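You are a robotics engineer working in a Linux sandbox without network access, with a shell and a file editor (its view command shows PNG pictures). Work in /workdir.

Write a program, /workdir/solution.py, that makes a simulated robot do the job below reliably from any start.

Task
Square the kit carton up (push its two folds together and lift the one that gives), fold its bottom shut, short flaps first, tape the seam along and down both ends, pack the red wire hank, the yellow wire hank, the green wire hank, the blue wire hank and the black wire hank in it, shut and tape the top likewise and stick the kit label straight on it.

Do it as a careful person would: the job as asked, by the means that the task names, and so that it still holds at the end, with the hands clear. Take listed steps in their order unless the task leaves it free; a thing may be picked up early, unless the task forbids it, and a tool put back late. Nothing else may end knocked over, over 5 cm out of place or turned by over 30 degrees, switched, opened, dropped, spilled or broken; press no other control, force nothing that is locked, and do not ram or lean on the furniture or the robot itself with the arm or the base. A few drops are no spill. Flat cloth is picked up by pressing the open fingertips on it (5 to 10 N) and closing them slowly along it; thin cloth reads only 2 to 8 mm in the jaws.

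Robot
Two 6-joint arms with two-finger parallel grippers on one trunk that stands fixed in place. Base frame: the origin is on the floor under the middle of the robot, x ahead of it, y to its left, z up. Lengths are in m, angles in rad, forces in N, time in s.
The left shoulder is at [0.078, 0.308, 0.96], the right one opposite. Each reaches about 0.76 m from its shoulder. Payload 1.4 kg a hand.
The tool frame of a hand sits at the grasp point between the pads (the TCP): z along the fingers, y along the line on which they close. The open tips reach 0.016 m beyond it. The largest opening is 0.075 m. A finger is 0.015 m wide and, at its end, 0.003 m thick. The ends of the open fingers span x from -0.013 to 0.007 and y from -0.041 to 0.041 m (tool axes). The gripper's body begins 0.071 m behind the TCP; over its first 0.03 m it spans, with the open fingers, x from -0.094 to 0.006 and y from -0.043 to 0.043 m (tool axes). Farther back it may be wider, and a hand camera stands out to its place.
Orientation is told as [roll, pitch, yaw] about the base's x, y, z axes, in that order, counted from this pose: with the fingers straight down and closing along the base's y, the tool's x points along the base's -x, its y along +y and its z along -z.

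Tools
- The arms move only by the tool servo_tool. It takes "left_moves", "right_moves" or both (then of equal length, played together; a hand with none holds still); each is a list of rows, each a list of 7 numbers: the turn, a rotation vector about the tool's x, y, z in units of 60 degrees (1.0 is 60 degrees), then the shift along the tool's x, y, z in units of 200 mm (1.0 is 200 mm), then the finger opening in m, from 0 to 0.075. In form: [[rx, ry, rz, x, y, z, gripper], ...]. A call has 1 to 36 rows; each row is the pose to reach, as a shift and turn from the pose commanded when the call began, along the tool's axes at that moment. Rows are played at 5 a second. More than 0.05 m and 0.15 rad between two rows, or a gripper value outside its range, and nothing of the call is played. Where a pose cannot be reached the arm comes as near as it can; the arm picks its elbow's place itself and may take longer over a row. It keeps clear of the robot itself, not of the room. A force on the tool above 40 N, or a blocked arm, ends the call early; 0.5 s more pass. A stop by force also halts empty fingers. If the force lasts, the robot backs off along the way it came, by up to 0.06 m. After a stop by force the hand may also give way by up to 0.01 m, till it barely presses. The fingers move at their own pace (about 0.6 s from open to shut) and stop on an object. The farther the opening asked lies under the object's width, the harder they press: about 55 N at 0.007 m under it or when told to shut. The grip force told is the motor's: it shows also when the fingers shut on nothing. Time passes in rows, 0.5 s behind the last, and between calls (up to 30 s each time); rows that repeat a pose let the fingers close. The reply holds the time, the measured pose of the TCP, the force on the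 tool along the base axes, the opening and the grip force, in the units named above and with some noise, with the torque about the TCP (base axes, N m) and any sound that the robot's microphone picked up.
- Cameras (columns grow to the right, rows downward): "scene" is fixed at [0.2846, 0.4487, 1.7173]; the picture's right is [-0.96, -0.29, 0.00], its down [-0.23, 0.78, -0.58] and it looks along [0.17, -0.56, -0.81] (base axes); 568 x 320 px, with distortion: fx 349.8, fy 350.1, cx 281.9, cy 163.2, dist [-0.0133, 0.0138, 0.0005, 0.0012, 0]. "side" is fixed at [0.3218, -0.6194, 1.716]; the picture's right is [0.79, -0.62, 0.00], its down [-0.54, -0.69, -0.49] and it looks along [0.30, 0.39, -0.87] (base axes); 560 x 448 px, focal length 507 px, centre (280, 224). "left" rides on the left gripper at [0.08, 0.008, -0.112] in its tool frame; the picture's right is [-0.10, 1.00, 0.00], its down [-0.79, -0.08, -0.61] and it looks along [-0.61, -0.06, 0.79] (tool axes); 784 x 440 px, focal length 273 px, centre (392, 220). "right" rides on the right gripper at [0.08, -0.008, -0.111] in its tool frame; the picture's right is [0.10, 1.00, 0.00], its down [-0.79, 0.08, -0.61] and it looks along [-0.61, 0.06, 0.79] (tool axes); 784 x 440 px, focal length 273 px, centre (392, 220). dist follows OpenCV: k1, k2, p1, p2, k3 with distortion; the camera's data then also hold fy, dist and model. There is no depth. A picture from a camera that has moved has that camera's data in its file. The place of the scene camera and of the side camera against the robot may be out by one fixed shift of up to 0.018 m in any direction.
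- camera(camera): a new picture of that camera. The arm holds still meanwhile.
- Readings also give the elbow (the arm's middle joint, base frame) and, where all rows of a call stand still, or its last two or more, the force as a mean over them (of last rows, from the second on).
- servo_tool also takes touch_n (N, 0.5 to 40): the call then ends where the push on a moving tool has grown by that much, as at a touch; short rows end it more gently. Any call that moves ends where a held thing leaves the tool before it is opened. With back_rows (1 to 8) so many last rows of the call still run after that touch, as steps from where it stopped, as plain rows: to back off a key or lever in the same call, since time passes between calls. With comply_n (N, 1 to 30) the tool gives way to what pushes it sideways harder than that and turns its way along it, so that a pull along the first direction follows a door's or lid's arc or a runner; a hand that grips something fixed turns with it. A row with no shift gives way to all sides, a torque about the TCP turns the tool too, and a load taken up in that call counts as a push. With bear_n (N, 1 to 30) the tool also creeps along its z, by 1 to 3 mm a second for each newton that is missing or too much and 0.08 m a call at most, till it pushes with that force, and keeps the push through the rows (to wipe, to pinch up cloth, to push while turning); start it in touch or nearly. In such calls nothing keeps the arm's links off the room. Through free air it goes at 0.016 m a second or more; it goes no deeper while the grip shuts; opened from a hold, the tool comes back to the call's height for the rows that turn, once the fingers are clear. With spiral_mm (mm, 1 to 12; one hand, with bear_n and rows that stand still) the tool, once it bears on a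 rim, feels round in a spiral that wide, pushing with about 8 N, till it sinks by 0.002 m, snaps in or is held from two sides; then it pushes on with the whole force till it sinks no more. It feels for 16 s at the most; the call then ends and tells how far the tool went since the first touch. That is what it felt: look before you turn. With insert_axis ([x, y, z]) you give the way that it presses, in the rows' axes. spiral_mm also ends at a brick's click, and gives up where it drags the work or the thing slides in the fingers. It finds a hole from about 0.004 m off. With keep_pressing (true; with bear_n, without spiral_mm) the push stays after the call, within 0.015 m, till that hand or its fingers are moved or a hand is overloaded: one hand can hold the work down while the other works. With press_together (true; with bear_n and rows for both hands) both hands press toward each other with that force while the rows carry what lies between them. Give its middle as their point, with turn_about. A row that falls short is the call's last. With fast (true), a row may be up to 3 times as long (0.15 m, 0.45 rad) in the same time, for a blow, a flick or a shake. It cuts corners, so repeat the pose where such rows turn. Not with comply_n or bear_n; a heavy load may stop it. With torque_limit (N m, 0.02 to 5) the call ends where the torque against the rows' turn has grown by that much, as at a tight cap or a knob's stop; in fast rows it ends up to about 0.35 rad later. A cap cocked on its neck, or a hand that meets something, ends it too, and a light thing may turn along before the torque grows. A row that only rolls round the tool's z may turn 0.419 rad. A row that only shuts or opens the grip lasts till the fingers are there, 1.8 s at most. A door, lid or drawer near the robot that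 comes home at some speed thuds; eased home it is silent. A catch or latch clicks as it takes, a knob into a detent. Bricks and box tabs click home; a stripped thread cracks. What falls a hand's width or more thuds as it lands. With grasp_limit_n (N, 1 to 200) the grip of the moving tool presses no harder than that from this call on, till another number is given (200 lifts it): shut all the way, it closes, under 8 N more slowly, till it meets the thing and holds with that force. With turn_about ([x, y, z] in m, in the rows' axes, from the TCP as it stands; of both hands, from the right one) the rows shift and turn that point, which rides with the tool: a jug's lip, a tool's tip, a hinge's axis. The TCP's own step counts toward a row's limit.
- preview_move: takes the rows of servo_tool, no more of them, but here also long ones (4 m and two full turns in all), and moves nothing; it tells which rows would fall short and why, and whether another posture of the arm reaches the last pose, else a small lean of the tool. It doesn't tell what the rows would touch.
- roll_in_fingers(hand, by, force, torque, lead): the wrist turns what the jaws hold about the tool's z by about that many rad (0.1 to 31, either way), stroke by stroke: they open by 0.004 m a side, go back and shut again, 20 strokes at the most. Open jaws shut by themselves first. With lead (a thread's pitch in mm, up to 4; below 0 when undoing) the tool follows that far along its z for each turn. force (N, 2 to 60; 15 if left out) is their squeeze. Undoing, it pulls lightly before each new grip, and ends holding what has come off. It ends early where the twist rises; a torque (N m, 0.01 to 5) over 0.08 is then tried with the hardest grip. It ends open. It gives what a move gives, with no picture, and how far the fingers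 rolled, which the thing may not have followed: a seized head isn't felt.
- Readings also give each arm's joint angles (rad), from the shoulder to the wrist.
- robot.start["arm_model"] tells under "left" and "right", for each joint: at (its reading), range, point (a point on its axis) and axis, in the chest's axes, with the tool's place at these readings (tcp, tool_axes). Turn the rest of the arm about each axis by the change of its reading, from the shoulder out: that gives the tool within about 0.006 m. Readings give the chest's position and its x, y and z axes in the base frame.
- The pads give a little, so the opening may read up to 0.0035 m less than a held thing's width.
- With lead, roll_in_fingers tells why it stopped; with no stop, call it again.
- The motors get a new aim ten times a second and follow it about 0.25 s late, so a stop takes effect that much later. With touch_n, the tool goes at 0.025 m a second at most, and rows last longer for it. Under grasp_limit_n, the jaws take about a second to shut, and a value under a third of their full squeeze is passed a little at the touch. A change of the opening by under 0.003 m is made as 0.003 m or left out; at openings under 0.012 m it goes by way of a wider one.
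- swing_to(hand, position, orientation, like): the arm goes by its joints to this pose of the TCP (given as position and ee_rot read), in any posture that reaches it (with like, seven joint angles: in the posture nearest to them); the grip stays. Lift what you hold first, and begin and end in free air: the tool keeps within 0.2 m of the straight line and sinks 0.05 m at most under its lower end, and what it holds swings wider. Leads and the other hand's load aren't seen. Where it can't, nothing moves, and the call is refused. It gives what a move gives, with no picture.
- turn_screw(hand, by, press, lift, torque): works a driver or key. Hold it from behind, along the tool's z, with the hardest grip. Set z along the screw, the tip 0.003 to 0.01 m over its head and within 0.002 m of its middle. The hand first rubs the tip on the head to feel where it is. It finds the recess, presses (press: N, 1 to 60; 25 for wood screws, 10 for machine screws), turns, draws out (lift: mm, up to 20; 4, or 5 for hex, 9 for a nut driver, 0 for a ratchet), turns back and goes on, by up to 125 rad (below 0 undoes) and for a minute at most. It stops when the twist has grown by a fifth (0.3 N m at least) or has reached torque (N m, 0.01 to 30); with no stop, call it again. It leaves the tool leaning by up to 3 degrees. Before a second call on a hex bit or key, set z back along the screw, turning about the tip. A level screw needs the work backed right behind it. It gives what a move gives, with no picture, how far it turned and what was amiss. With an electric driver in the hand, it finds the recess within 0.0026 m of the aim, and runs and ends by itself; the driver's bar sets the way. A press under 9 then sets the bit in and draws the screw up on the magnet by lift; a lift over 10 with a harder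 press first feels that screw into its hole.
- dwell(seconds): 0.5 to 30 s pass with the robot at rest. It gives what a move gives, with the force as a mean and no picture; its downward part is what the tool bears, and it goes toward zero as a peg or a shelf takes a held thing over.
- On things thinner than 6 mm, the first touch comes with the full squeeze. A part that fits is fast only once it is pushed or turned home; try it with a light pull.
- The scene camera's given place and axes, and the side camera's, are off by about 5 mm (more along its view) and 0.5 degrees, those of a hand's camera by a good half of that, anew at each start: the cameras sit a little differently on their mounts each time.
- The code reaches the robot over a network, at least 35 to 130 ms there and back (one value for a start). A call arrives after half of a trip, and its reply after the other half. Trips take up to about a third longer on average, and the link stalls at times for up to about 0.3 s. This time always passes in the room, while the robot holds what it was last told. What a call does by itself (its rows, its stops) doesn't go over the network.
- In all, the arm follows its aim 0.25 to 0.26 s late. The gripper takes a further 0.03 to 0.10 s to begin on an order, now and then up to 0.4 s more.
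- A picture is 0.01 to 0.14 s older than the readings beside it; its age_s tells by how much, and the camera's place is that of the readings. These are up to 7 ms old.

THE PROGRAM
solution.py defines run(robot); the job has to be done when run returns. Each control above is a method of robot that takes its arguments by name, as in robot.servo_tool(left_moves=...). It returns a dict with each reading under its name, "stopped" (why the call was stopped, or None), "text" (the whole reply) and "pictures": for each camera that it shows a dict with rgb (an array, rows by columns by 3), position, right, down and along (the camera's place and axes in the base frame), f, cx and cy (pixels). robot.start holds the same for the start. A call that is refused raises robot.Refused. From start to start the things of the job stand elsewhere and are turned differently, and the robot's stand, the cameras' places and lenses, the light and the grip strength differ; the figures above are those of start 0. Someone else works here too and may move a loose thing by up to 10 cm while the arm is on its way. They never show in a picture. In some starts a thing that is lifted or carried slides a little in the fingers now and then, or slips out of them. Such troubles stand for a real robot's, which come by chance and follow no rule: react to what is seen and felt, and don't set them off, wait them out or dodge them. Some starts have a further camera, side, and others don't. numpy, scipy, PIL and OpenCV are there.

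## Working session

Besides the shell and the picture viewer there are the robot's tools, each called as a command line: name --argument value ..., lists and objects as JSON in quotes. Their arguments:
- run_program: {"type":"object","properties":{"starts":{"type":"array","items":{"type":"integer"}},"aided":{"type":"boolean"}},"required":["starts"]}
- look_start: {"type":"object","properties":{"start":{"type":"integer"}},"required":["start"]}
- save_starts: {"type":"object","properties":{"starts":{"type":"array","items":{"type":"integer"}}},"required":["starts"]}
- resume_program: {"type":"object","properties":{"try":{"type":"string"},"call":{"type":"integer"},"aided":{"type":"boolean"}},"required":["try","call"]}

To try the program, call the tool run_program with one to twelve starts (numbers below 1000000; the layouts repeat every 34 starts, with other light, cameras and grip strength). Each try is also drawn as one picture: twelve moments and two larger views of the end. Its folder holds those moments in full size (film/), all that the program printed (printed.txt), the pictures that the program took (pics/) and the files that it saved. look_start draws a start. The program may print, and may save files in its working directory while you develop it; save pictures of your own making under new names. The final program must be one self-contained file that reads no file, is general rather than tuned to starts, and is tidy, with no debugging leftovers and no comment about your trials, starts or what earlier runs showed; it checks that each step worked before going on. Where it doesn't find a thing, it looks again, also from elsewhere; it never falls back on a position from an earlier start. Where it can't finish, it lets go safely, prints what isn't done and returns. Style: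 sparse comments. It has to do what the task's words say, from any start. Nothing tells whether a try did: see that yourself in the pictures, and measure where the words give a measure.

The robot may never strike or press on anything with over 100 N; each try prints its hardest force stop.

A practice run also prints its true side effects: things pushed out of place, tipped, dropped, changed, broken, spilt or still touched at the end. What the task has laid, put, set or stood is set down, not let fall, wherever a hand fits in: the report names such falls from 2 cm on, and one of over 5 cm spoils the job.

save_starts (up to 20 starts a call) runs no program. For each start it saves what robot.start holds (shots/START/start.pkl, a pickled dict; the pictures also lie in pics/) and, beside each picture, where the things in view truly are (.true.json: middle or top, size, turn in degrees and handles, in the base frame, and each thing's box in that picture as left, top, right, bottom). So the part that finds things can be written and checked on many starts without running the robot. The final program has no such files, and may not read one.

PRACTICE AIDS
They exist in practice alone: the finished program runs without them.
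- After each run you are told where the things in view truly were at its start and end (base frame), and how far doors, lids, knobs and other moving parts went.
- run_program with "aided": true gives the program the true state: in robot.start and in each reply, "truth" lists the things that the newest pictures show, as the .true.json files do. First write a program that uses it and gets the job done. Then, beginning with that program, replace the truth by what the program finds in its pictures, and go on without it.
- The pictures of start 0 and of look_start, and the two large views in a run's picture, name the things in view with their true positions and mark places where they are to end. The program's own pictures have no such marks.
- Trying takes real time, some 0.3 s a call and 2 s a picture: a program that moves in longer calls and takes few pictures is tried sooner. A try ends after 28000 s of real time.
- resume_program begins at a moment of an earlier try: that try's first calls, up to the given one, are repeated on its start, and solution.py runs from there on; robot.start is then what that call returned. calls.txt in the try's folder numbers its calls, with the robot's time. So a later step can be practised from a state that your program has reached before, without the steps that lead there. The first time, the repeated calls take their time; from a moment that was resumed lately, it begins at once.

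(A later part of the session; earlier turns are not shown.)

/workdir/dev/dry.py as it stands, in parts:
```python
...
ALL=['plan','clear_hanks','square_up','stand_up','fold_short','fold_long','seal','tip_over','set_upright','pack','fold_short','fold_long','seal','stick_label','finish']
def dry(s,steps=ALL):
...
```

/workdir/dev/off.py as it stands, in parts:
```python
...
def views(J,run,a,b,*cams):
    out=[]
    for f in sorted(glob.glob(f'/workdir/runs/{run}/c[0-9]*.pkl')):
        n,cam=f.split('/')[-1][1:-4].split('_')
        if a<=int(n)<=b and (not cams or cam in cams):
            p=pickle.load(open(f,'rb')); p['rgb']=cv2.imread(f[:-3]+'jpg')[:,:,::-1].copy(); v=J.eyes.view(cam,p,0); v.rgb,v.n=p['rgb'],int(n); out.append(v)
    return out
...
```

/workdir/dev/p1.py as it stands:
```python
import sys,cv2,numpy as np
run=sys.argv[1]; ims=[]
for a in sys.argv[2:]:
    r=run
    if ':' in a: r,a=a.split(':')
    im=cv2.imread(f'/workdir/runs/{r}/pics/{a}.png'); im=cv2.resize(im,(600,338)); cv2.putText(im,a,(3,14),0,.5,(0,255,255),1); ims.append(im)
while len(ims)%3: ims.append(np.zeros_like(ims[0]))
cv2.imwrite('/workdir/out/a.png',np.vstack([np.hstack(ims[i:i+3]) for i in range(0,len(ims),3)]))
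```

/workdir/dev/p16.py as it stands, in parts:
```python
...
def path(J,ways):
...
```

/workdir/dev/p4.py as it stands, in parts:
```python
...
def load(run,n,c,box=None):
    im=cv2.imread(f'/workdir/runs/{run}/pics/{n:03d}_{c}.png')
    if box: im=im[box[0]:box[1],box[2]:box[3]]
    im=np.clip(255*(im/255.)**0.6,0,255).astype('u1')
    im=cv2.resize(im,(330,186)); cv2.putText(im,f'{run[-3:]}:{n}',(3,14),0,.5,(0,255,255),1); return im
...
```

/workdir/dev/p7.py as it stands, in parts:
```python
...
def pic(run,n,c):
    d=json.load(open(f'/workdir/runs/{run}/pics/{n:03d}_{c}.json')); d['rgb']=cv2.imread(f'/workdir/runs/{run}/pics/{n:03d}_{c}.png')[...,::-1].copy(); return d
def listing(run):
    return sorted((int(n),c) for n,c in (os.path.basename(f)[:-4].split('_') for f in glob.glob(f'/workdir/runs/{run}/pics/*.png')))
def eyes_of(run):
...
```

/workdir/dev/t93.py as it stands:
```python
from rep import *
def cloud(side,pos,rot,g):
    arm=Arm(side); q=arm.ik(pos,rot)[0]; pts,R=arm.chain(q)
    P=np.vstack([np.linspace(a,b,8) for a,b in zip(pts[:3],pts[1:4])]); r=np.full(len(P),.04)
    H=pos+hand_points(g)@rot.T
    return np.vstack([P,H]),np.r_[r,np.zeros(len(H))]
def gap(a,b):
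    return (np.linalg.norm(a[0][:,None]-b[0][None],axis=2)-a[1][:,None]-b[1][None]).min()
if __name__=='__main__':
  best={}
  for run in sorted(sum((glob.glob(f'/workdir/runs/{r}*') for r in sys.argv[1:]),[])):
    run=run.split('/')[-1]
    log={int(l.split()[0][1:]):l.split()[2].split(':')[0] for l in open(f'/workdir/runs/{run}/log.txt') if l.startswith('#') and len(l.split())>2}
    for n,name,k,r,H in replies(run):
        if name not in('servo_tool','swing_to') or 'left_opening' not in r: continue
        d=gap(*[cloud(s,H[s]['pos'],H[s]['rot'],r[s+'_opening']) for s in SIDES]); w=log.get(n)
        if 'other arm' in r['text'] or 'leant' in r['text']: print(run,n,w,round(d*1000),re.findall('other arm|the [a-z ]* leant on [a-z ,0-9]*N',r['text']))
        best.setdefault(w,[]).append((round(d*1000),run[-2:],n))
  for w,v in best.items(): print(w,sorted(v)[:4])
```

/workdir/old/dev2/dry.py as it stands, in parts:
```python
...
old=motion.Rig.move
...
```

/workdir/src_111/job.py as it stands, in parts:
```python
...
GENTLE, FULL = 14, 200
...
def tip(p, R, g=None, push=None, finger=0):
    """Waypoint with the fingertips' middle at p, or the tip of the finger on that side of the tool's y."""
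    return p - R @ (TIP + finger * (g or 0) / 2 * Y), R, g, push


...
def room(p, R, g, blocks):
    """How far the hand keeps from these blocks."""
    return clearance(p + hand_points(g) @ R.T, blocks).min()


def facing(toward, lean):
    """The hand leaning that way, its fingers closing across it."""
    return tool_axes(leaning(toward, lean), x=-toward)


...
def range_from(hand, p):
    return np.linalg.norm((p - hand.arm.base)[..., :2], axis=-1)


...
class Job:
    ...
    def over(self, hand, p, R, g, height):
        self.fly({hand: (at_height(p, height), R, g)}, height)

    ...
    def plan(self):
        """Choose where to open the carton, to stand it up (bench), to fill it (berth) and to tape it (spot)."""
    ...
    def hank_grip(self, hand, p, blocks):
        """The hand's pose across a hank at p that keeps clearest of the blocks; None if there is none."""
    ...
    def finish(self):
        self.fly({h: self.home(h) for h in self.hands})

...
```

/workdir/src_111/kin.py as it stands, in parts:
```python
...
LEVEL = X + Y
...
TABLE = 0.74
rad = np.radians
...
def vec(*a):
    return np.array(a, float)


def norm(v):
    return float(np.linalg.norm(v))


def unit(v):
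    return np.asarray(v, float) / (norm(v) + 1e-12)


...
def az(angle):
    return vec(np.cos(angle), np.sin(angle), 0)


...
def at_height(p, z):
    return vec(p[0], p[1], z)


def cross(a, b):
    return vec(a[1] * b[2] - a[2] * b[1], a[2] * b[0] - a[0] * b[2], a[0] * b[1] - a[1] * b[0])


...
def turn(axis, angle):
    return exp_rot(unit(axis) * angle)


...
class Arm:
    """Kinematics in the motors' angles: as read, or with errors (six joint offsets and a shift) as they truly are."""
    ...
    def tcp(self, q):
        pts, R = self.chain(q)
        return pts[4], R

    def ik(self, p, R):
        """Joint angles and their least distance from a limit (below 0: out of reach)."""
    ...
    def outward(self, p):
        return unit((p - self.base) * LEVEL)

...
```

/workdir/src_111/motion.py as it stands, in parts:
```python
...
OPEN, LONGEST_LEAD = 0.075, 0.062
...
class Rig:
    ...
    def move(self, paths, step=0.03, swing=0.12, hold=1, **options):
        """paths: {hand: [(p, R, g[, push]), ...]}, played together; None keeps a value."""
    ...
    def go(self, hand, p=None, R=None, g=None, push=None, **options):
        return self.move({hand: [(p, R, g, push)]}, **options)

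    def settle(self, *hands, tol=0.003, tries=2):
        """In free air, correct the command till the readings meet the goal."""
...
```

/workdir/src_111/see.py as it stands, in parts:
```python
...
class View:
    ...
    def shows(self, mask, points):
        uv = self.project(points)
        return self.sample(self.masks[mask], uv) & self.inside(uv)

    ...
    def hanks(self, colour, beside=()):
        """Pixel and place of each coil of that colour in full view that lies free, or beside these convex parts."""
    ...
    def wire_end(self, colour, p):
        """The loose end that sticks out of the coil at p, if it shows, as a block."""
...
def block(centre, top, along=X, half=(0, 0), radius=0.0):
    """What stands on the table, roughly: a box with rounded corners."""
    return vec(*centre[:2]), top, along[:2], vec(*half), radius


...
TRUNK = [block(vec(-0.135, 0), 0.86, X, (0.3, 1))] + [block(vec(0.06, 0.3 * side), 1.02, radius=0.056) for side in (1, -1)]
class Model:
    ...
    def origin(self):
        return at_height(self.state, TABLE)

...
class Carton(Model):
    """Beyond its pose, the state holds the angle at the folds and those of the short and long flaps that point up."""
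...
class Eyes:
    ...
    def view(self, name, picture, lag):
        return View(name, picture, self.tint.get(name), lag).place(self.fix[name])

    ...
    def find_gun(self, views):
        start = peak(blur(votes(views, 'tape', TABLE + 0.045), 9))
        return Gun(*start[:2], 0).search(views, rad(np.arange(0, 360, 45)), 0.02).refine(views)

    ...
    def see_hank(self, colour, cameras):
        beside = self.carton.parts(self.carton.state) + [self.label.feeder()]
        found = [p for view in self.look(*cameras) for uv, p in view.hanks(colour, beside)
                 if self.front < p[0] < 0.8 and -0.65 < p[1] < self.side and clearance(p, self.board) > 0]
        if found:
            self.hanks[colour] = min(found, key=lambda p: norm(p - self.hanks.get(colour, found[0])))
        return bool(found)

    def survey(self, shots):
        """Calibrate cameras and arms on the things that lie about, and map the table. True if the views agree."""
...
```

View /workdir/out/a.png

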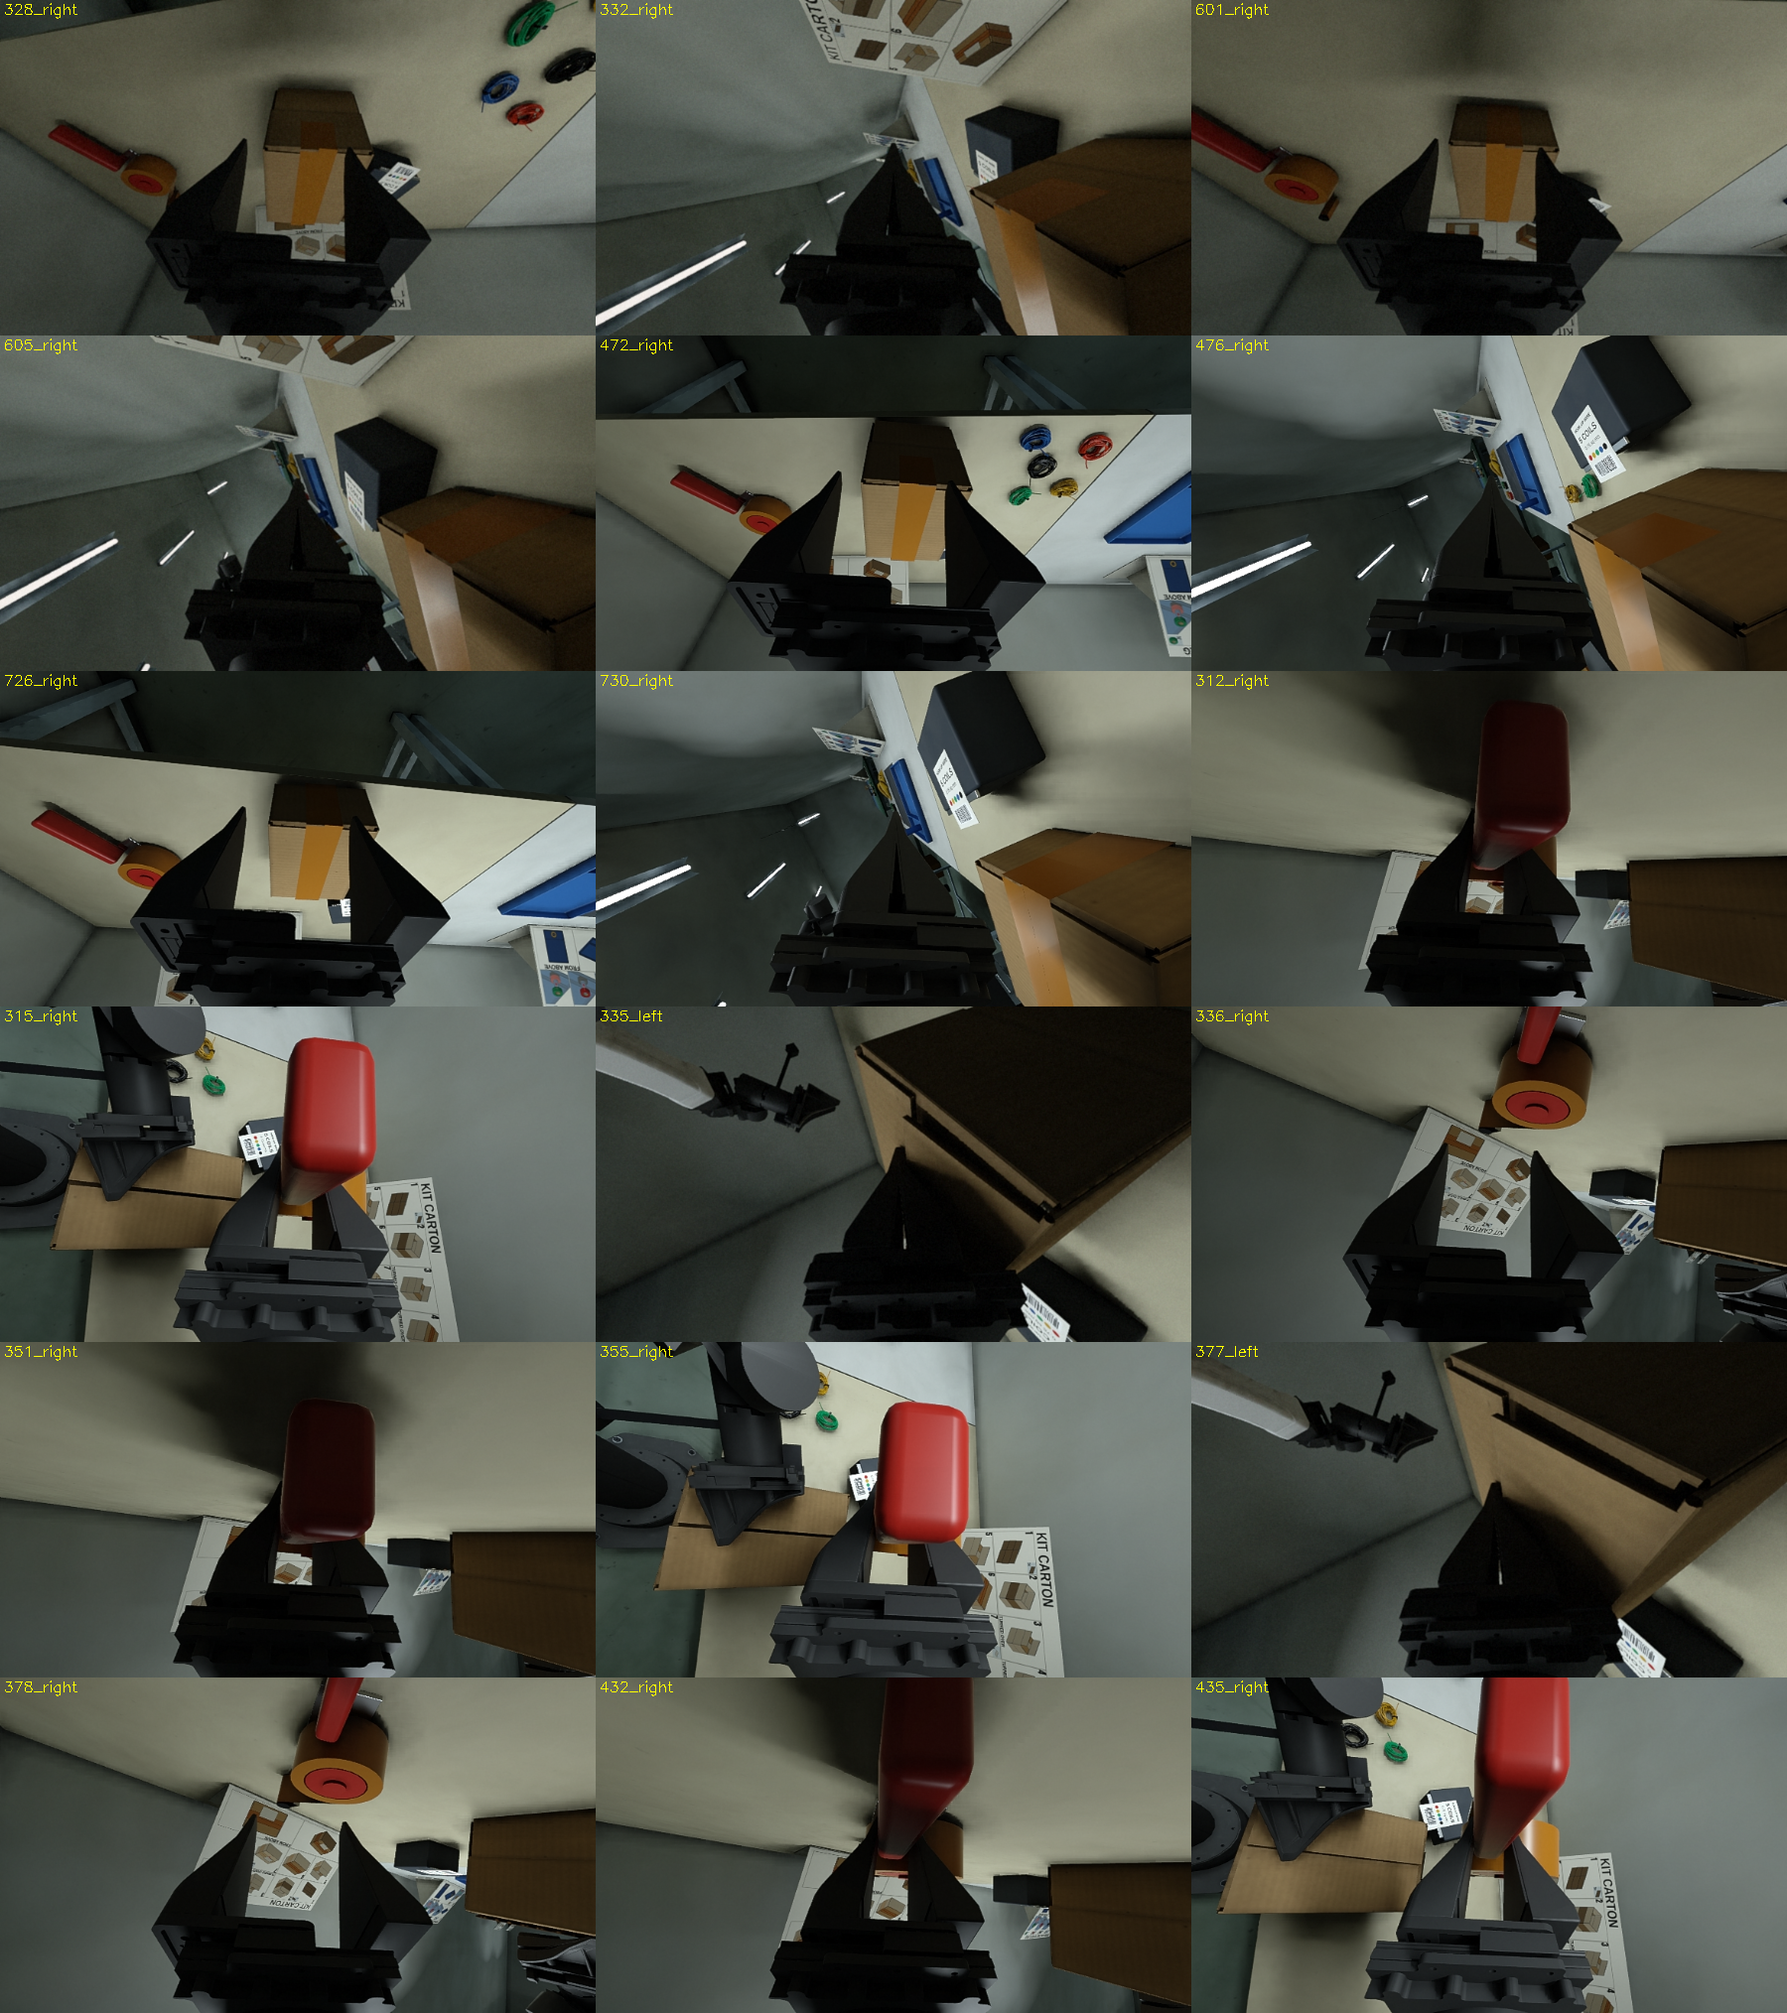

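```bash
cd /workdir/dev; cat > p18.py <<'E'
from p7 import *
run='112_start136'; E=eyes_of(run); arm=Arm('right',E.fix['right'][6:])
for n in (304,312,343,351,424,432,680,688):
    v=E.view('right',pic(run,n,'right'),0); p,R=arm.tcp(v.q)
    g=E.find_gun([v]) if n in (304,343,424,680) else None
    print(n,p.round(3),R[:,2].round(2),R[:,1].round(2),v.q.round(2), None if g is None else (g.origin.round(3),np.degrees(g.state[2]).round()))
run='112_start135'; E=eyes_of(run); arm=Arm('left',E.fix['left'][6:])
for n in (333,339):
    v=E.view('left',pic(run,n,'left'),0); v.close=True; p,R=arm.tcp(v.q)
    h=v.hanks('blue',[]); print(n,p.round(3),R[:,2].round(2),R[:,1].round(2),h)
    print(v.wire_end('blue',h[0][1]))
print(E.board)
E
python p18.py; python p1.py 112_start136 304_right 343_right 424_right 305_scene 344_scene 425_scene; grep -n "def blocks" -A12 ../src/see.py
```

```text
304 [ 0.523 -0.611  0.894] [ 0.62  0.32 -0.72] [-0.59  0.79 -0.16] [-0.7   1.11  0.56  1.2  -0.72 -1.26] (array([ 0.885, -0.5  ,  0.74 ]), np.float64(190.0))
312 [ 0.521 -0.608  0.765] [ 0.53  0.36 -0.77] [-0.57  0.82 -0.  ] [-0.69  1.43  0.39  1.18 -0.68 -1.21] None
343 [ 0.53  -0.611  0.905] [ 0.63  0.31 -0.71] [-0.58  0.8  -0.16] [-0.69  1.14  0.48  1.24 -0.71 -1.23] (array([ 0.599, -0.532,  0.74 ]), np.float64(25.0))
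351 [ 0.523 -0.604  0.762] [ 0.56  0.36 -0.75] [-0.57  0.82 -0.02] [-0.69  1.33  0.63  1.01 -0.71 -1.19] None
424 [ 0.533 -0.61   0.895] [ 0.64  0.3  -0.71] [-0.56  0.81 -0.16] [-0.69  1.1   0.59  1.14 -0.71 -1.19] (array([ 0.596, -0.534,  0.74 ]), np.float64(32.0))
432 [ 0.529 -0.608  0.78 ] [ 0.56  0.31 -0.76] [-0.54  0.84 -0.05] [-0.68  1.3   0.62  1.   -0.66 -1.14] None
680 [ 0.53  -0.608  0.899] [ 0.63  0.29 -0.72] [-0.53  0.84 -0.12] [-0.68  1.12  0.53  1.19 -0.69 -1.14] (array([ 1.035, -0.5  ,  0.74 ]), np.float64(190.0))
688 [ 0.519 -0.606  0.758] [ 0.54  0.37 -0.76] [-0.58  0.82 -0.02] [-0.69  1.35  0.6   1.04 -0.7  -1.22] None
333 [0.505 0.054 0.832] [ 0.4  -0.1  -0.91] [ 0.23  0.97 -0.  ] [(array([391.07766578, 132.04789131]), array([0.53017199, 0.05174814, 0.751     ]))]
[(array([0.52597194, 0.00995867]), 0.76, array([-0.10000125, -0.99498731]), array([0.012, 0.   ]), -0.008)]
339 [0.506 0.058 0.832] [ 0.4  -0.09 -0.91] [0.23 0.97 0.  ] [(array([385.68905981, 132.88816676]), array([0.53059471, 0.05204749, 0.751     ]))]
[(array([0.52660961, 0.01023698]), 0.76, array([-0.09488331, -0.9954884 ]), array([0.012, 0.   ]), -0.008)]
[(array([ 0.842, -0.17 ]), 0.84, array([1., 0.]), array([0.15, 0.25]), 0.0)]
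385:    def blocks(self):
386-        corners = self.shape(self.state[3:]).reshape(-1, 3)
387-        return [block(self.origin, TABLE + corners[:, 2].max(), self.along(), np.abs(corners[:, :2]).max(0))]
388-
389-
390-class Gun(Model):
391-    """The tape gun on its side: the red core of its roll, at the origin, and its red handle."""
392-    colour, least, most = 'red', 15, 0.35
393-
394-    def shape(self, _):
395-        core = np.array([0.037 * az(a) + 0.054 * Z for a in np.arange(20) * np.pi / 10])
396-        return core, brick(vec(-0.125, -0.025, 0.03), (0.063, 0.01, 0.015))
397-
398:    def blocks(self):
399-        return [block(self.origin + self.axes @ middle, TABLE + 0.058, self.along(), half, radius) for middle, half, radius in
400-                ((0 * X, (0, 0), 0.056), (vec(-0.035, -0.025, 0), (0.155, 0.012), 0), (vec(0.09, -0.045, 0), (0.02, 0.02), 0.012))]
401-
402-
403-class Label(Model):
404-    colour, height, least, most = 'white', LABEL_Z, 10, 0.45
405-
406-    def shape(self, _):
407-        return [brick((self.height - TABLE) * Z, (0.045, 0.028, 0.0002))]
408-
409-    def masks(self, view):
410-        own = morph(view.masks['white'], cv2.MORPH_CLOSE, 2)
--
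416:    def blocks(self):
417-        return [block(self.origin + 0.038 * self.axes[:, 0], LABEL_Z, self.along(), (0.06, 0.06)),
418-                block(self.origin, LABEL_Z, self.along(), (0.045, 0.028))]
419-
420-
421-def votes(views, mask, z):
422-    """For each cell of the level z: how many views show that colour there."""
423-    return sum(view.shows(mask, GRID + z * Z).astype('f4') for view in views)
424-
425-
426-def peak(values):
427-    return GRID[np.unravel_index(np.argmax(values), values.shape)]
428-
--
541:    def blocks(self, but):
542-        sticky = block(self.label.origin, LABEL_Z + 0.004, self.label.along(), (0.045, 0.028), 0.008)
543-        return self.hank_blocks(but) + self.carton.blocks() + self.fixtures() + [sticky]
544-
545-    def map_table(self, views):
546-        """Its front and left edges, and the line behind the carton up to which it is free."""
547-        free = sum(view.plain().astype(int) for view in views) >= 4
548-        xs, ys = GRID[:, 0, 0], GRID[0, :, 1]
549-        self.front = np.percentile(xs[free[:, (ys > -0.4) & (ys < 0.2)].argmax(0)], 25) - 0.018
550-        self.side = np.percentile(ys[::-1][free[(xs > self.front + 0.03) & (xs < 0.6), ::-1].argmax(1)], 75) + 0.018
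551-        self.board = []
552-        cells = GRID + TABLE * Z
553-        known = (clearance(cells, self.hank_blocks() + self.fixtures()) < 0.05) | (clearance(cells, self.carton.blocks()) < 0.02)
```

View /workdir/out/a.png

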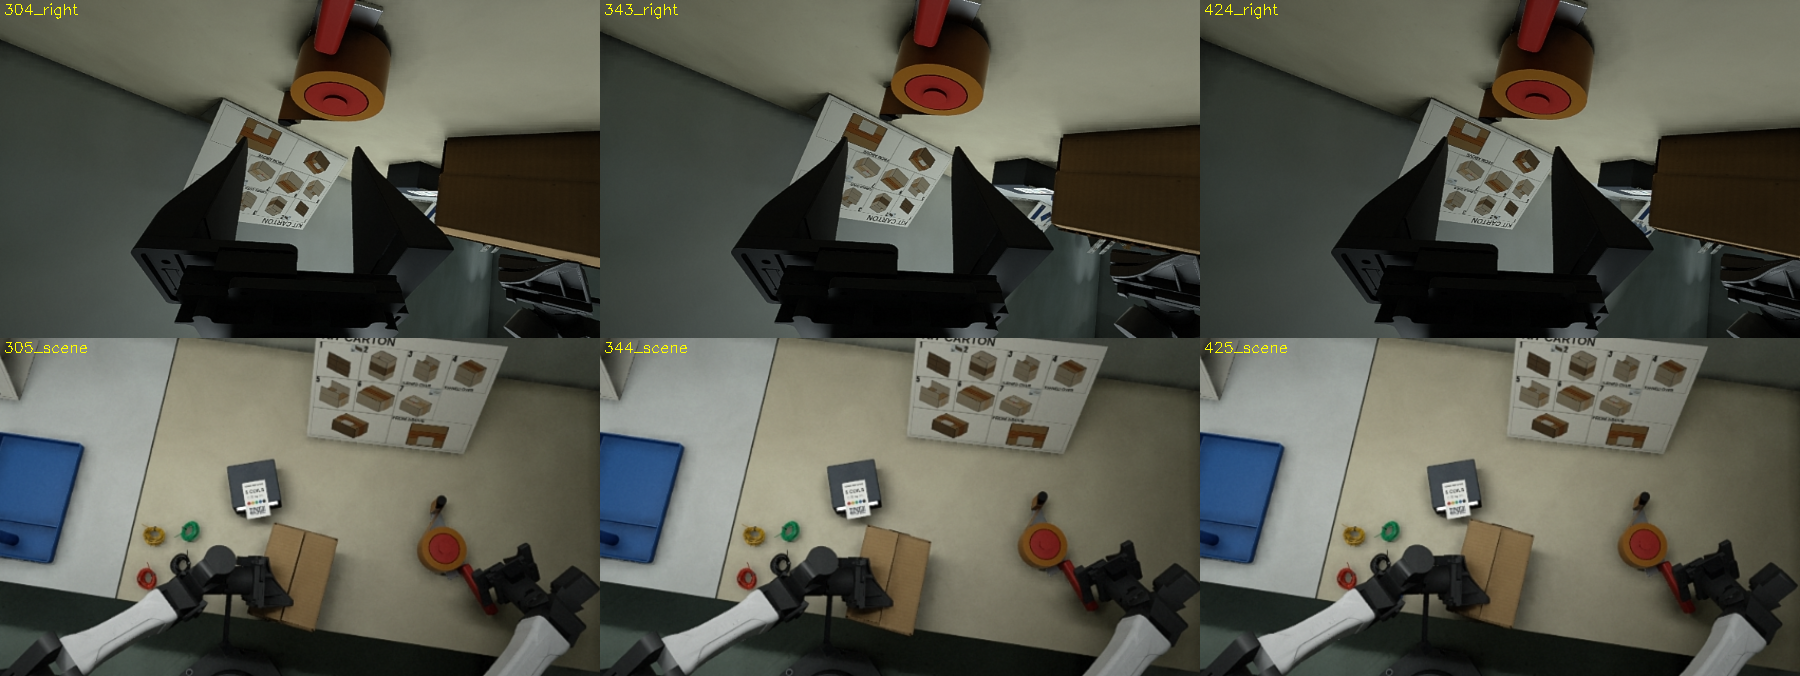

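```bash
cd /workdir/dev; sed -n 528,544p ../src/see.py; cat > p19.py <<'E'
from p7 import *
run='112_start135'; E=eyes_of(run); L=listing(run)
st=pickle.load(open('/workdir/shots/0/start.pkl','rb')); st['pictures']={c:pic(run,0,c) for n,c in L if n==0}
J=Job(Rig(types.SimpleNamespace(start=st))); E=J.eyes
E.survey([(c,pic(run,n,c),0) for n,c in L[:2*len(st['pictures'])+8]]); J.plan()
print(E.hanks,J.berth)
E.carton=Carton('upright',vec(0.4045,-0.097,0.74),np.arctan2(-0.155,0.132),sealed=True)
for c in ('red','yellow','green'): del E.hanks[c]
hand=J.left; p=vec(0.5302,0.0517,0.751); end=[(np.array([0.52597194, 0.00995867]), 0.76, np.array([-0.10000125, -0.99498731]), np.array([0.012, 0.   ]), -0.008)]
blocks=E.blocks('blue'); print(E.carton.blocks())
for lean in (-24,-12,0,12,24,36,44):
    row=[]
    for angle in rad(np.arange(-105,106,15)):
        toward = turn(Z, angle) @ hand.arm.outward(p)
        at, R = tip(at_height(p, TABLE + 0.005 + 0.00006 * abs(lean)) + 0.00018 * lean * toward, facing(toward, lean))[:2]
        if min(hand.arm.ik(at + up * Z, R)[1] for up in (0, 0.08)) > 0.04:
            row.append('%4.0f/%2.0f'%(1e3*min(room(at,R,OPEN,blocks),room(at,R,0.035,blocks)),1e3*min(room(at,R,OPEN,end),room(at,R,0.035,end))))
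        else: row.append('   -   ')
    print('%3d'%lean,' '.join(row))
E
python p19.py
```

```text
        return label

    def fixtures(self):
        return self.gun.blocks() + self.label.blocks() + TRUNK + self.board

    def from_leaflet(self, points):
        """How far the points keep in front of the leaflet, which leans back from its foot."""
        centre, _, back, half, _ = self.board[0]
        return ((centre - points[:, :2]) @ back - half[0] + 0.43 * (points[:, 2] - TABLE)).min()

    def hank_blocks(self, but=None):
        return [block(p, TABLE + 0.026, radius=0.026) for colour, p in self.hanks.items() if colour != but]

    def blocks(self, but):
        sticky = block(self.label.origin, LABEL_Z + 0.004, self.label.along(), (0.045, 0.028), 0.008)
        return self.hank_blocks(but) + self.carton.blocks() + self.fixtures() + [sticky]

{'red': array([0.3016626 , 0.07668573, 0.75037103]), 'yellow': array([0.31404579, 0.3581224 , 0.75125044]), 'green': array([0.29794539, 0.19642358, 0.75077319]), 'blue': array([0.52698982, 0.04916736, 0.74864242]), 'black': array([0.39570757, 0.24269364, 0.74844958])} [ 0.41 -0.1   0.74]
[(array([ 0.4045, -0.097 ]), np.float64(0.9038000000002228), array([ 0.64836103, -0.76133303]), array([0.1018, 0.0718]), 0.0)]
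-24  -10/10    -       -       -       -       -       -       -       -       -       -       -       -       -     -28/32
-12    5/12    -       -       -       -       -       -       -       -       -       -       -       -       -      -7/33
  0    -       -       -       -       -       -       -       -       -       -       -       -       -       -       -   
 12    -       -       -       -       -       -       -       -       -       -       -       -       -       -       -   
 24    -       -       -      -8/32   -8/26   -8/18   -4/12   -4/11    1/ 9    0/ 9  -31/11  -37/16    -       -       -   
 36    -       -     -34/31  -34/31  -34/25  -28/18   -8/14   -8/11    3/ 9   -1/11  -27/12  -47/14  -47/22    -       -   
 44    -       -     -43/31  -44/31  -54/24  -30/18  -16/13  -11/10    2/11  -14/10  -26/11  -49/13  -49/21    -       -   
```

```bash
cd /workdir/dev; cat dry.py; cat p14.py; cat build.py | head -40; nproc
```

```text
"""Ideal robot and eyes: reach of all steps in each layout."""
from world import *
import io,contextlib
from t93 import cloud,gap
ALL=['plan','clear_hanks','square_up','stand_up','fold_short','fold_long','seal','tip_over','set_upright','pack','fold_short','fold_long','seal','stick_label','finish']
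def dry(s,steps=ALL):
    J=world(s); rig,E=J.rig,J.eyes; log=[]
    for h in rig.hands: h.p,h.R=J.home(h)[:2]; h.pos,h.rot=h.p,h.R
    def play(plans,**k):
        for h in plans:
            h.q=h.goal; h.pos,h.rot=h.p,h.R; g0=h.g; h.g=plans[h][-1][1]; w=where()
            if g0!=h.g: h.opening=h.g or (.05 if any(n in w for n in('hank','put_in')) else .0217 if 'gun' in w else 0)
            if h.side=='left' and 'squeeze' in w:
                c,u=E.carton.origin,E.carton.axes[:,0]; h.pos=h.pos-u*max(0,(tip_of(h)-c)@u+.172)
        d=gap(*[cloud(h.side,h.p,h.R,h.g) for h in rig.hands]); w=where(1); J.gaps[w]=min(J.gaps.get(w,1),d)
        return True
    J.gaps={}; old=rig.move
    def move(paths,**k):
        w=where(1)
        for h,path in paths.items():
            p,R=h.p,h.R
            for b in path if k.get('step')!=.045 else path[-1:]:
                p,R=p if b[0] is None else b[0],R if b[1] is None else b[1]; Re=h.arm.eased(p,R)
                g=h.g if b[2] is None else b[2]; fx=E.label.blocks()[:1]+E.fixtures()[-1:]+([] if 'gun' in w or h.weight else E.gun.blocks())
                log.append((w,h.side,h.arm.ik(p,Re)[1],np.degrees(norm(log_rot(R.T@Re))),p,room(p,Re,g,TRUNK),1 if 'label' in w else room(p,Re,g,fx)))
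        return old(paths,**k)
    rig.play,rig.move,rig.settle,rig.call=play,move,lambda *a,**k:None,lambda *a,**k:{}
    def see_carton(g,*a,**k): E.carton=copy(g); return True
    J.ends_taped=lambda:True; J.seam_taped=lambda:J.fly({J.right:(lambda c,s,w:(c-.17*s-.04*w+.1*Z,facing(s,10),OPEN))(*J.lid()),J.left:J.gaze(J.left,J.lid()[0]+.06*J.lid()[2])}) or True; oldr=J.roll; J.roll=lambda *a,**k:(oldr(*a,**k),'rip')[1]
    E.see_carton=see_carton; E.see_hank=lambda *a:True; E.see_fixture=lambda *a:True; E.butt=lambda:np.zeros(2); E.look=lambda *a:[]
    E.borne_out=lambda *a:True; E.views={s_:types.SimpleNamespace(wire_end=lambda *a:[]) for s_ in SIDES}; Label.search=Label.refine=lambda s,*a,**k:s
    def draw(hand,p,*a,old=J.drag): old(hand,p,*a); c=min(E.hanks,key=lambda c:norm(E.hanks[c]-p)); E.hanks[c]=E.hanks[c]-.08*hand.arm.outward(E.hanks[c])
    J.shows_in_box=lambda c:True; J.held_by_tips=lambda *a:False; J.drag=draw; err=''
    with contextlib.redirect_stdout(io.StringIO()):
        for st in steps:
            try: getattr(J,st)()
            except Failed as e: err=f'{st} {e} '+traceback.format_exc().split('job.py", line ')[-1].split('\n')[0]; break
    return J,log,err
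if __name__=='__main__':
    for s in map(int,sys.argv[1:]) if sys.argv[1:] else range(34):
        J,log,err=dry(s); bad={}
        near_={}
        for w,h,m,e,p,b,f in log:
            if b<.012: near_['B'+w+h[0]]=min(near_.get('B'+w+h[0],99),round(b*1000))
            if f<.005: near_['F'+w+h[0]]=min(near_.get('F'+w+h[0],99),round(f*1000))
            if m<0 or e>16: k=w+h[0]; bad[k]=min(bad.get(k,(1,0)),(round(m*100),-round(e)))
        print(s,err,' '.join(f'{k}{v[0]}/{-v[1]}' for k,v in bad.items()),*[f'{k}={v}' for k,v in near_.items()],*[f'G{k}={v*1000:.0f}' for k,v in J.gaps.items() if v<.07 and not k.startswith(('fold','hold'))],J.spot[:2].round(2))
import dry as D
from dry import *
from multiprocessing import Pool
from t93 import cloud,gap
GUN=np.array([0.056*az(a)+z*Z for a in np.arange(12)*np.pi/6 for z in (0,.056)]+[vec(.105,-.062,0)+.014*az(a)+z*Z for a in np.arange(4)*np.pi/2 for z in (0,.056)]
   +[vec(.125,-.04,z) for z in (0,.056)]+[vec(x,-.025,.03) for x in (-.19,-.15,-.1)])
def board_gap(pts,board):
    ctr,_,al,_,_=board[0]; n=np.r_[al,0]; d=pts-np.r_[ctr-0.14*al,TABLE]
    up=unit(Z+0.48*n); front=-(d@unit(n-0.48*Z)); over=d[:,2]-0.275; side=np.maximum(pts[:,1]-0.1,-(0.5 if ctr[0]>.76 or ctr[0]<.74 else .35)-pts[:,1])
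    v=np.stack([front,over,side],1)
    return (np.linalg.norm(np.maximum(v,0),axis=1)+np.minimum(v.max(1),0)).min()
def one(s):
    out={}; oldworld=D.world
    def w(s):
        J=oldworld(s); rig=J.rig
        class Spy(type(rig)):
            def __setattr__(self,k,f):
                if k=='play':
                    def play(plans,f=f,**o):
                        names=[x.name for x in traceback.extract_stack() if x.filename.endswith('job.py') and x.name not in('fly','over','through','roll','<lambda>')]
                        for h,plan in plans.items():
                            for q,g in plan:
                                p,R=h.arm.tcp(q-h.slack*0.5-h.sag(h.goal,h.push)); pts=p+hand_points(g)@R.T
                                if h.weight:
                                    G=R@(on_handle() if J.gun_hand is None else J.gun_hand).T; gp=p+(GUN-ROLLER+J.to_roller)@G.T; pts=np.vstack([pts,gp])
                                    if names[-1] in('carry_gun',):
                                        L=rig.left; k2='Lhand_'+names[-1]; out[k2]=min(out.get(k2,1),gap((pts,np.zeros(len(pts))),cloud('left',L.p,L.R,L.g))-0.035)
                                        k2='box_'+names[-1]; out[k2]=min(out.get(k2,1),clearance(pts,J.eyes.carton.blocks()).min())
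                                        k2='trunk_'+names[-1]; out[k2]=min(out.get(k2,1),clearance(pts,TRUNK).min()-0.01)
                                out[names[-1]]=min(out.get(names[-1],1),board_gap(pts,J.eyes.board))
                        return f(plans,**o)
                    f=play
                object.__setattr__(self,k,f)
        rig.__class__=Spy
        return J
    D.world=w
    J,log,err=D.dry(s); D.world=oldworld
    bad={w_:round(m,2) for w_,h,m,e,p,b,f in log if m<0}
    return s,err,{k:round(v*1000) for k,v in out.items() if v<0.012},bad,round(J.eyes.board[0][0][0]-.162,3),J.spot[:2].round(2),J.gun_rest.state[:2].round(2),round(np.degrees(J.gun_rest.state[2]))
if __name__=='__main__':
  with Pool(2) as P:
    for r in P.map(one,list(map(int,sys.argv[1:]))): print(*r)
import re
HEAD='''"""Makes up the kit carton with two soft arms: squares it, folds and tapes its bottom, packs it, tapes its top and labels it."""
from contextlib import suppress
from copy import deepcopy as copy
from itertools import product

import cv2
import numpy as np
from scipy.spatial.transform import Rotation
'''
TITLES={'kin':'Geometry and the arms\' kinematics','motion':'Motion','see':'Vision','job':'The job'}
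out=HEAD
for name,title in TITLES.items():
    lines=open(f'/workdir/src/{name}.py').read().split('\n')
    keep=[l for l in lines if not re.match(r'(from \S+ import|import )',l) and not (re.match(r'\s+print\(',l) and 'Stopped, as' not in l and "'Done:'" not in l)]
    out+=f'\n\n# ---- {title}\n\n'+'\n'.join(keep).strip('\n')+'\n'
open('/workdir/solution.py','w').write(out)
2
```

```bash
cd /workdir/dev; cat world.py | head -40; cat > p20.py <<'E'
import dry as D
from dry import *
from multiprocessing import Pool
def one(s):
    out=[]; old=Job.take_hank
    def spy(J,colour,height):
        E=J.eyes; p=E.hanks[colour]; L,R=J.hands
        hand=L if range_from(L,p)<max(0.62,range_from(R,p)) else R
        blocks=E.blocks(colour); opts=[]
        for lean, angle in product((-24, -12, 0, 12, 24, 36, 44), rad(np.arange(-105, 106, 15))):
            toward = turn(Z, angle) @ hand.arm.outward(p)
            at, Rr = tip(at_height(p, TABLE + 0.005 + 0.00006 * abs(lean)) + 0.00018 * lean * toward, facing(toward, lean))[:2]
            if min(hand.arm.ik(at + up * Z, Rr)[1] for up in (0, 0.08)) > 0.04:
                free = min(room(at, Rr, OPEN, blocks), room(at, Rr, 0.035, blocks), 2 * room(at, Rr, OPEN, TRUNK) - 0.02, 0.021)
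                if free>-0.004: opts.append((free - 0.003 * abs(angle) - 0.0002 * abs(lean) - 0.003 * (lean < 0 or lean > 30),free,at,Rr,lean))
        if not opts: out.append(f'{"P" if height>.9 else "c"}{colour[:3]}{hand.side[0]} DRAG'); return old(J,colour,height)
        none=chosen=0; frees=[]
        for a in np.arange(24)*np.pi/12:
            end=[block(p+0.042*az(a),TABLE+0.02,az(a),(0.012,0),-0.008)]
            ends=[min(room(o[2],o[3],OPEN,end),room(o[2],o[3],0.035,end)) for o in opts]
            k=np.argmax([o[0]-o[1]+min(o[1],e) for o,e in zip(opts,ends)])
            chosen+=ends[k]<0.013; none+=max(ends)<0.013
        best=max(opts,key=lambda o:o[0])
        if chosen or best[1]<0.008: out.append(f'{"P" if height>.9 else "c"}{colour[:3]}{hand.side[0]} f{best[1]*1e3:.0f} L{best[4]} on{chosen} none{none} r{range_from(hand,p):.2f} b{norm((p-J.berth)[:2]):.2f}')
        else: out.append('P' if height>.9 else 'c')
        return old(J,colour,height)
    Job.take_hank=spy
    J,log,err=D.dry(s,ALL[:10]); Job.take_hank=old
    return s,err,' | '.join(out)
if __name__=='__main__':
  with Pool(2) as P:
    for r in P.map(one,list(map(int,sys.argv[1:])) or range(34)): print(*r)
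E
time python p20.py
```

```text
"""Offline: a job with true places and rough table edges for each layout."""
from geo import *
from lay import things
import types
def world(s):
    f=f'/workdir/out/world{s}.pkl'; st=pickle.load(open(f'/workdir/shots/{s}/start.pkl','rb'))
    job=Job(Rig(types.SimpleNamespace(start=st))); E=job.eyes; E.fix={n:np.zeros(15 if n in SIDES else 6) for n in [*SIDES,*E.fixed]}; th=things(s); g=lambda n:[t for t in th if t['name']==n or n in('gun','hank') and n in t['name']]
    if g('kit carton'): t=g('kit carton')[0]; a=rad(t['yaw']); E.carton=flat_at(vec(*t['centre'])+.0715*az(a),a)
    else: E.carton=flat_at(vec(.42,-.2,0),rad(-173))
    if g('gun'): t=g('gun')[0]; a=rad(t['yaw']); E.gun=Gun(*(vec(*t['centre'])+.0345*az(a)+.008*cross(Z,az(a)))[:2],a)
    else:
        fg=f'/workdir/out/gun{s}.pkl'
        if not os.path.exists(fg): pickle.dump(E.find_gun([E.view(k,p,0) for k,p in st['pictures'].items()]).state,open(fg,'wb'))
        E.gun=Gun(*pickle.load(open(fg,'rb')))
    t=g('kit label')[0]; E.label=Label(*t['centre'][:2],rad(t['yaw']+90))
    E.hanks={c:at_height(t['centre'],HANK_Z) for c,t in zip(COLOURS,g('hank'))}
    if not os.path.exists(f):
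        E.map_table([E.view(k,p,0) for k,p in st['pictures'].items()]*4); pickle.dump((E.front,E.side,E.board),open(f,'wb'))
    E.front,E.side,E.board=pickle.load(open(f,'rb'))
    return job
if __name__=='__main__':
    for s in range(34):
        E=world(s).eyes; print(s,np.round([E.front,E.side],2),E.gun.state.round(2),end='; ')
0  cblal f14 L36 on8 none4 r0.63 b0.29 | cgrel f21 L0 on2 none0 r0.46 b0.13 | c | Predl f12 L12 on8 none0 r0.52 b0.16 | P | P | P | P
1  P | Pyell f12 L24 on8 none0 r0.42 b0.28 | P | Pblul f13 L12 on1 none0 r0.46 b0.19 | P
2  c | P | P | P | P | P
3  c | c | P | P | P | P | P
4  cblul f21 L36 on1 none0 r0.58 b0.09 | c | P | P | Pgrel f21 L0 on1 none0 r0.39 b0.19 | P | P
5  cblul f21 L24 on5 none0 r0.53 b0.13 | c | P | P | Pgrel f21 L44 on1 none0 r0.39 b0.18 | P | P
6  c | P | P | P | Pblul f5 L24 on8 none0 r0.53 b0.16 | P
7  c | Predl f21 L36 on4 none0 r0.61 b0.28 | P | P | Pblul f21 L0 on9 none0 r0.43 b0.18 | P
8  cyell f21 L24 on4 none0 r0.53 b0.10 | c | P | P | P | P | Pblal f21 L36 on5 none0 r0.37 b0.17
9  c | Predl f21 L12 on4 none0 r0.45 b0.20 | P | P | P | P
10  c | cblul f13 L44 on6 none1 r0.51 b0.12 | P | P | P | P | Pblal f21 L24 on4 none0 r0.53 b0.26
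11  c | P | P | P | P | P
12  c | P | Pyell f21 L-12 on5 none0 r0.34 b0.20 | P | Pblul f18 L12 on6 none0 r0.44 b0.20 | P
13  c | c | cblar f9 L44 on8 none2 r0.63 b0.25 | Predl f21 L0 on2 none0 r0.46 b0.23 | P | P | Pblul f21 L24 on8 none0 r0.54 b0.22 | P
14  cyell f21 L0 on3 none0 r0.50 b0.15 | c | c | P | P | Pgrel f21 L12 on2 none0 r0.46 b0.23 | P | P
15  cblul f-1 L24 on10 none0 r0.53 b0.09 | credl f21 L0 on6 none0 r0.40 b0.17 | P | P | P | P | Pblal f18 L44 on8 none0 r0.41 b0.19
16  c | P | P | Pgrel f21 L24 on1 none0 r0.57 b0.38 | P | Pblal f21 L12 on5 none0 r0.49 b0.19
17  c | cblal f21 L24 on1 none0 r0.57 b0.06 | c | P | P | P | P | P
18  c | c | P | P | Pgrel f18 L0 on3 none0 r0.40 b0.18 | P | P
19  cblul f21 L24 on6 none0 r0.58 b0.16 | c | Predl f18 L0 on3 none0 r0.32 b0.25 | Pyell f20 L24 on9 none0 r0.48 b0.29 | Pgrel f12 L0 on5 none0 r0.41 b0.18 | P | P
20  c | credr f9 L44 on10 none6 r0.65 b0.25 | P | P | P | P | P
21  c | P | P | P | P | P
22  cyelr DRAG | P | Pyell f14 L0 on3 none0 r0.36 b0.24 | P | P | P
23  c | c | c | P | Pyell f18 L36 on2 none0 r0.43 b0.17 | P | P | P
24  cyell f21 L44 on6 none0 r0.64 b0.38 | c | P | P | Pgrel f13 L24 on9 none2 r0.54 b0.17 | P | P
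25  P | P | P | P | Pblal f21 L36 on8 none0 r0.45 b0.37
26  c | c | P | Pyell f10 L44 on10 none0 r0.41 b0.17 | P | P | P
27  c | cblal f21 L0 on1 none0 r0.38 b0.15 | Predl f21 L0 on2 none0 r0.26 b0.29 | P | P | Pblul f20 L12 on3 none0 r0.39 b0.22 | P
28  c | c | P | P | P | P | Pblal f21 L24 on6 none0 r0.46 b0.27
29  c | c | cblar f19 L44 on7 none4 r0.66 b0.25 | P | P | P | Pblul f20 L24 on3 none0 r0.47 b0.21 | Pblal f5 L24 on8 none0 r0.54 b0.20
30  P | P | P | P | P
31  c | P | P | P | Pblul f21 L36 on8 none0 r0.42 b0.22 | P
32  c | c | c | P | P | P | P | Pblal f21 L36 on7 none0 r0.35 b0.17
33  P | P | P | Pblul f8 L24 on9 none2 r0.54 b0.18 | Pblal f21 L36 on6 none0 r0.34 b0.34
real	4m30.791s
user	7m52.987s
sys	0m6.267s
```

```bash
cd /workdir/dev; cat mk.sh; cat > /workdir/solution.py <<'E'
import sys; sys.path.insert(0,'/workdir/src')
from job import *

def at_fingers(J,hand,colour):
    view=J.eyes.look(hand.side)[0]
    pts=np.array([(x,y,0.008) for x in np.linspace(-0.02,0.005,8) for y in np.linspace(-0.033,0.033,23)])
    on=view.shows(colour,hand.pos+pts@hand.rot.T)
    return on.mean(), np.sign(pts[on,1].mean()) if on.any() else 0

def on_wire(J,hand,p,blocks,end):
    opts=[]
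    for lean,angle in product((12,24,36),rad(np.arange(-105,106,7.5))):
        toward=turn(Z,angle)@hand.arm.outward(p)
        at,R=tip(at_height(p,TABLE+0.005+0.00006*abs(lean))+0.00018*lean*toward,facing(toward,lean))[:2]
        if min(hand.arm.ik(at+up*Z,R)[1] for up in (0,0.08))>0.04 and min(room(at,R,OPEN,blocks),room(at,R,OPEN,TRUNK)-.01)>0.002:
            opts.append((abs(R[:2,1]@end[0][2])-0.0005*abs(lean-24),at,R))
    return max(opts,key=lambda o:o[0]) if opts else (0,0,0)

def run(robot):
    J=Job(Rig(robot)); J.survey(); J.plan(); rig,E,L=J.rig,J.eyes,J.left
    for colour in ('blue','red','yellow','green','black'):
      for rep in range(2):
        seen=E.hanks[colour]
        if range_from(L,seen)>0.6: break
        grip=J.hank_grip(L,seen,E.blocks(colour))
        if not grip: break
        p,rot=grip
        if rep==0:
            J.over(L,p+0.07*Z-0.045*rot[:,2]*LEVEL,rot,OPEN,0.87); rig.go(L,p+0.07*Z-0.045*rot[:,2]*LEVEL); rig.settle(L)
        if not E.see_hank(colour,['left']): break
        end=E.views['left'].wire_end(colour,E.hanks[colour])
        if not end: print('X',colour,'no end'); break
        seen=E.hanks[colour]; s,p,rot=on_wire(J,L,seen,E.blocks(colour),end)
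        if s<0.96: print('X',colour,'not on',s); break
        look=p+0.07*Z-0.045*rot[:,2]*LEVEL
        J.over(L,look,rot,OPEN,0.85); rig.go(L,look); rig.settle(L); E.see_hank(colour,['left'])
        p=p+(E.hanks[colour]-seen)*LEVEL
        rig.go(L,p+0.03*Z,step=0.02); rig.settle(L); rig.go(L,p,step=0.012); z=L.pos[2]-p[2]
        rig.go(L,g=0,hold=6,grasp_limit_n=GENTLE); o=L.opening
        rig.go(L,p+0.04*Z); o2=L.opening
        rig.go(L,p+0.004*Z,step=0.012); rig.go(L,g=OPEN,hold=2); rig.go(L,look,grasp_limit_n=FULL)
        f,side=at_fingers(J,L,colour)
        print('X',colour,'s %.2f dz %.3f open %.3f %.3f fingers %.2f'%(s,z,o,o2,f),side)
        if f>0.15:
            y=rot[:,1]*side; x=unit(cross(Z,y))
            ways={'out':lambda:rig.move({L:[(p,None,None,-3*Z),(p+0.025*y,None,None,-3*Z)]},step=0.008),
                  'x':lambda:rig.move({L:[(p,None,None,-3*Z),(p+0.012*x,None,None,-3*Z),(p-0.012*x,None,None,-3*Z)]},step=0.008),
                  'roll':lambda:rig.move({L:[(p+0.004*Z,None,None),(p+0.016*Z,turn(x,rad(25)*np.sign(cross(x,y)[2]))@rot,None)]},step=0.008),
                  'unroll':lambda:rig.move({L:[(p+0.004*Z,None,None),(p+0.016*Z,turn(x,-rad(25)*np.sign(cross(x,y)[2]))@rot,None)]},step=0.008),
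                  'squeeze':lambda:(rig.go(L,p+0.004*Z),rig.go(L,g=0,hold=5),rig.go(L,g=OPEN,hold=3))}
            for name,way in ways.items():
                rig.go(L,p+0.02*Z,rot)
                try: way()
                except Failed as e: print('X',e)
                rig.go(L,L.p+0.03*Z); rig.go(L,look,rot)
                f,_=at_fingers(J,L,colour); print('X  ',name,'%.2f'%f)
                if f<0.15: break
            else: return
    J.finish()
E
```

```text
#!/bin/bash
# mk.sh RUN CALL "steps" [-]  (RUN = s: from the start); extra code on stdin if the last arg is -
cd /workdir
{ echo "import sys; sys.path.insert(0,'/workdir/dev')"; echo "from harness import *"
  [ "${@: -1}" = - ] && cat
  echo "def run(robot):"
  if [ "$1" = s ]; then echo "    play(robot,[$2])"; else echo "    play(robot,[$3],ck=('$1',$2))"; fi; } > solution.py
python -c "import solution" && python -m pyflakes src/job.py 2>/dev/null | grep -v "import \*\|may be undefined"; true
```

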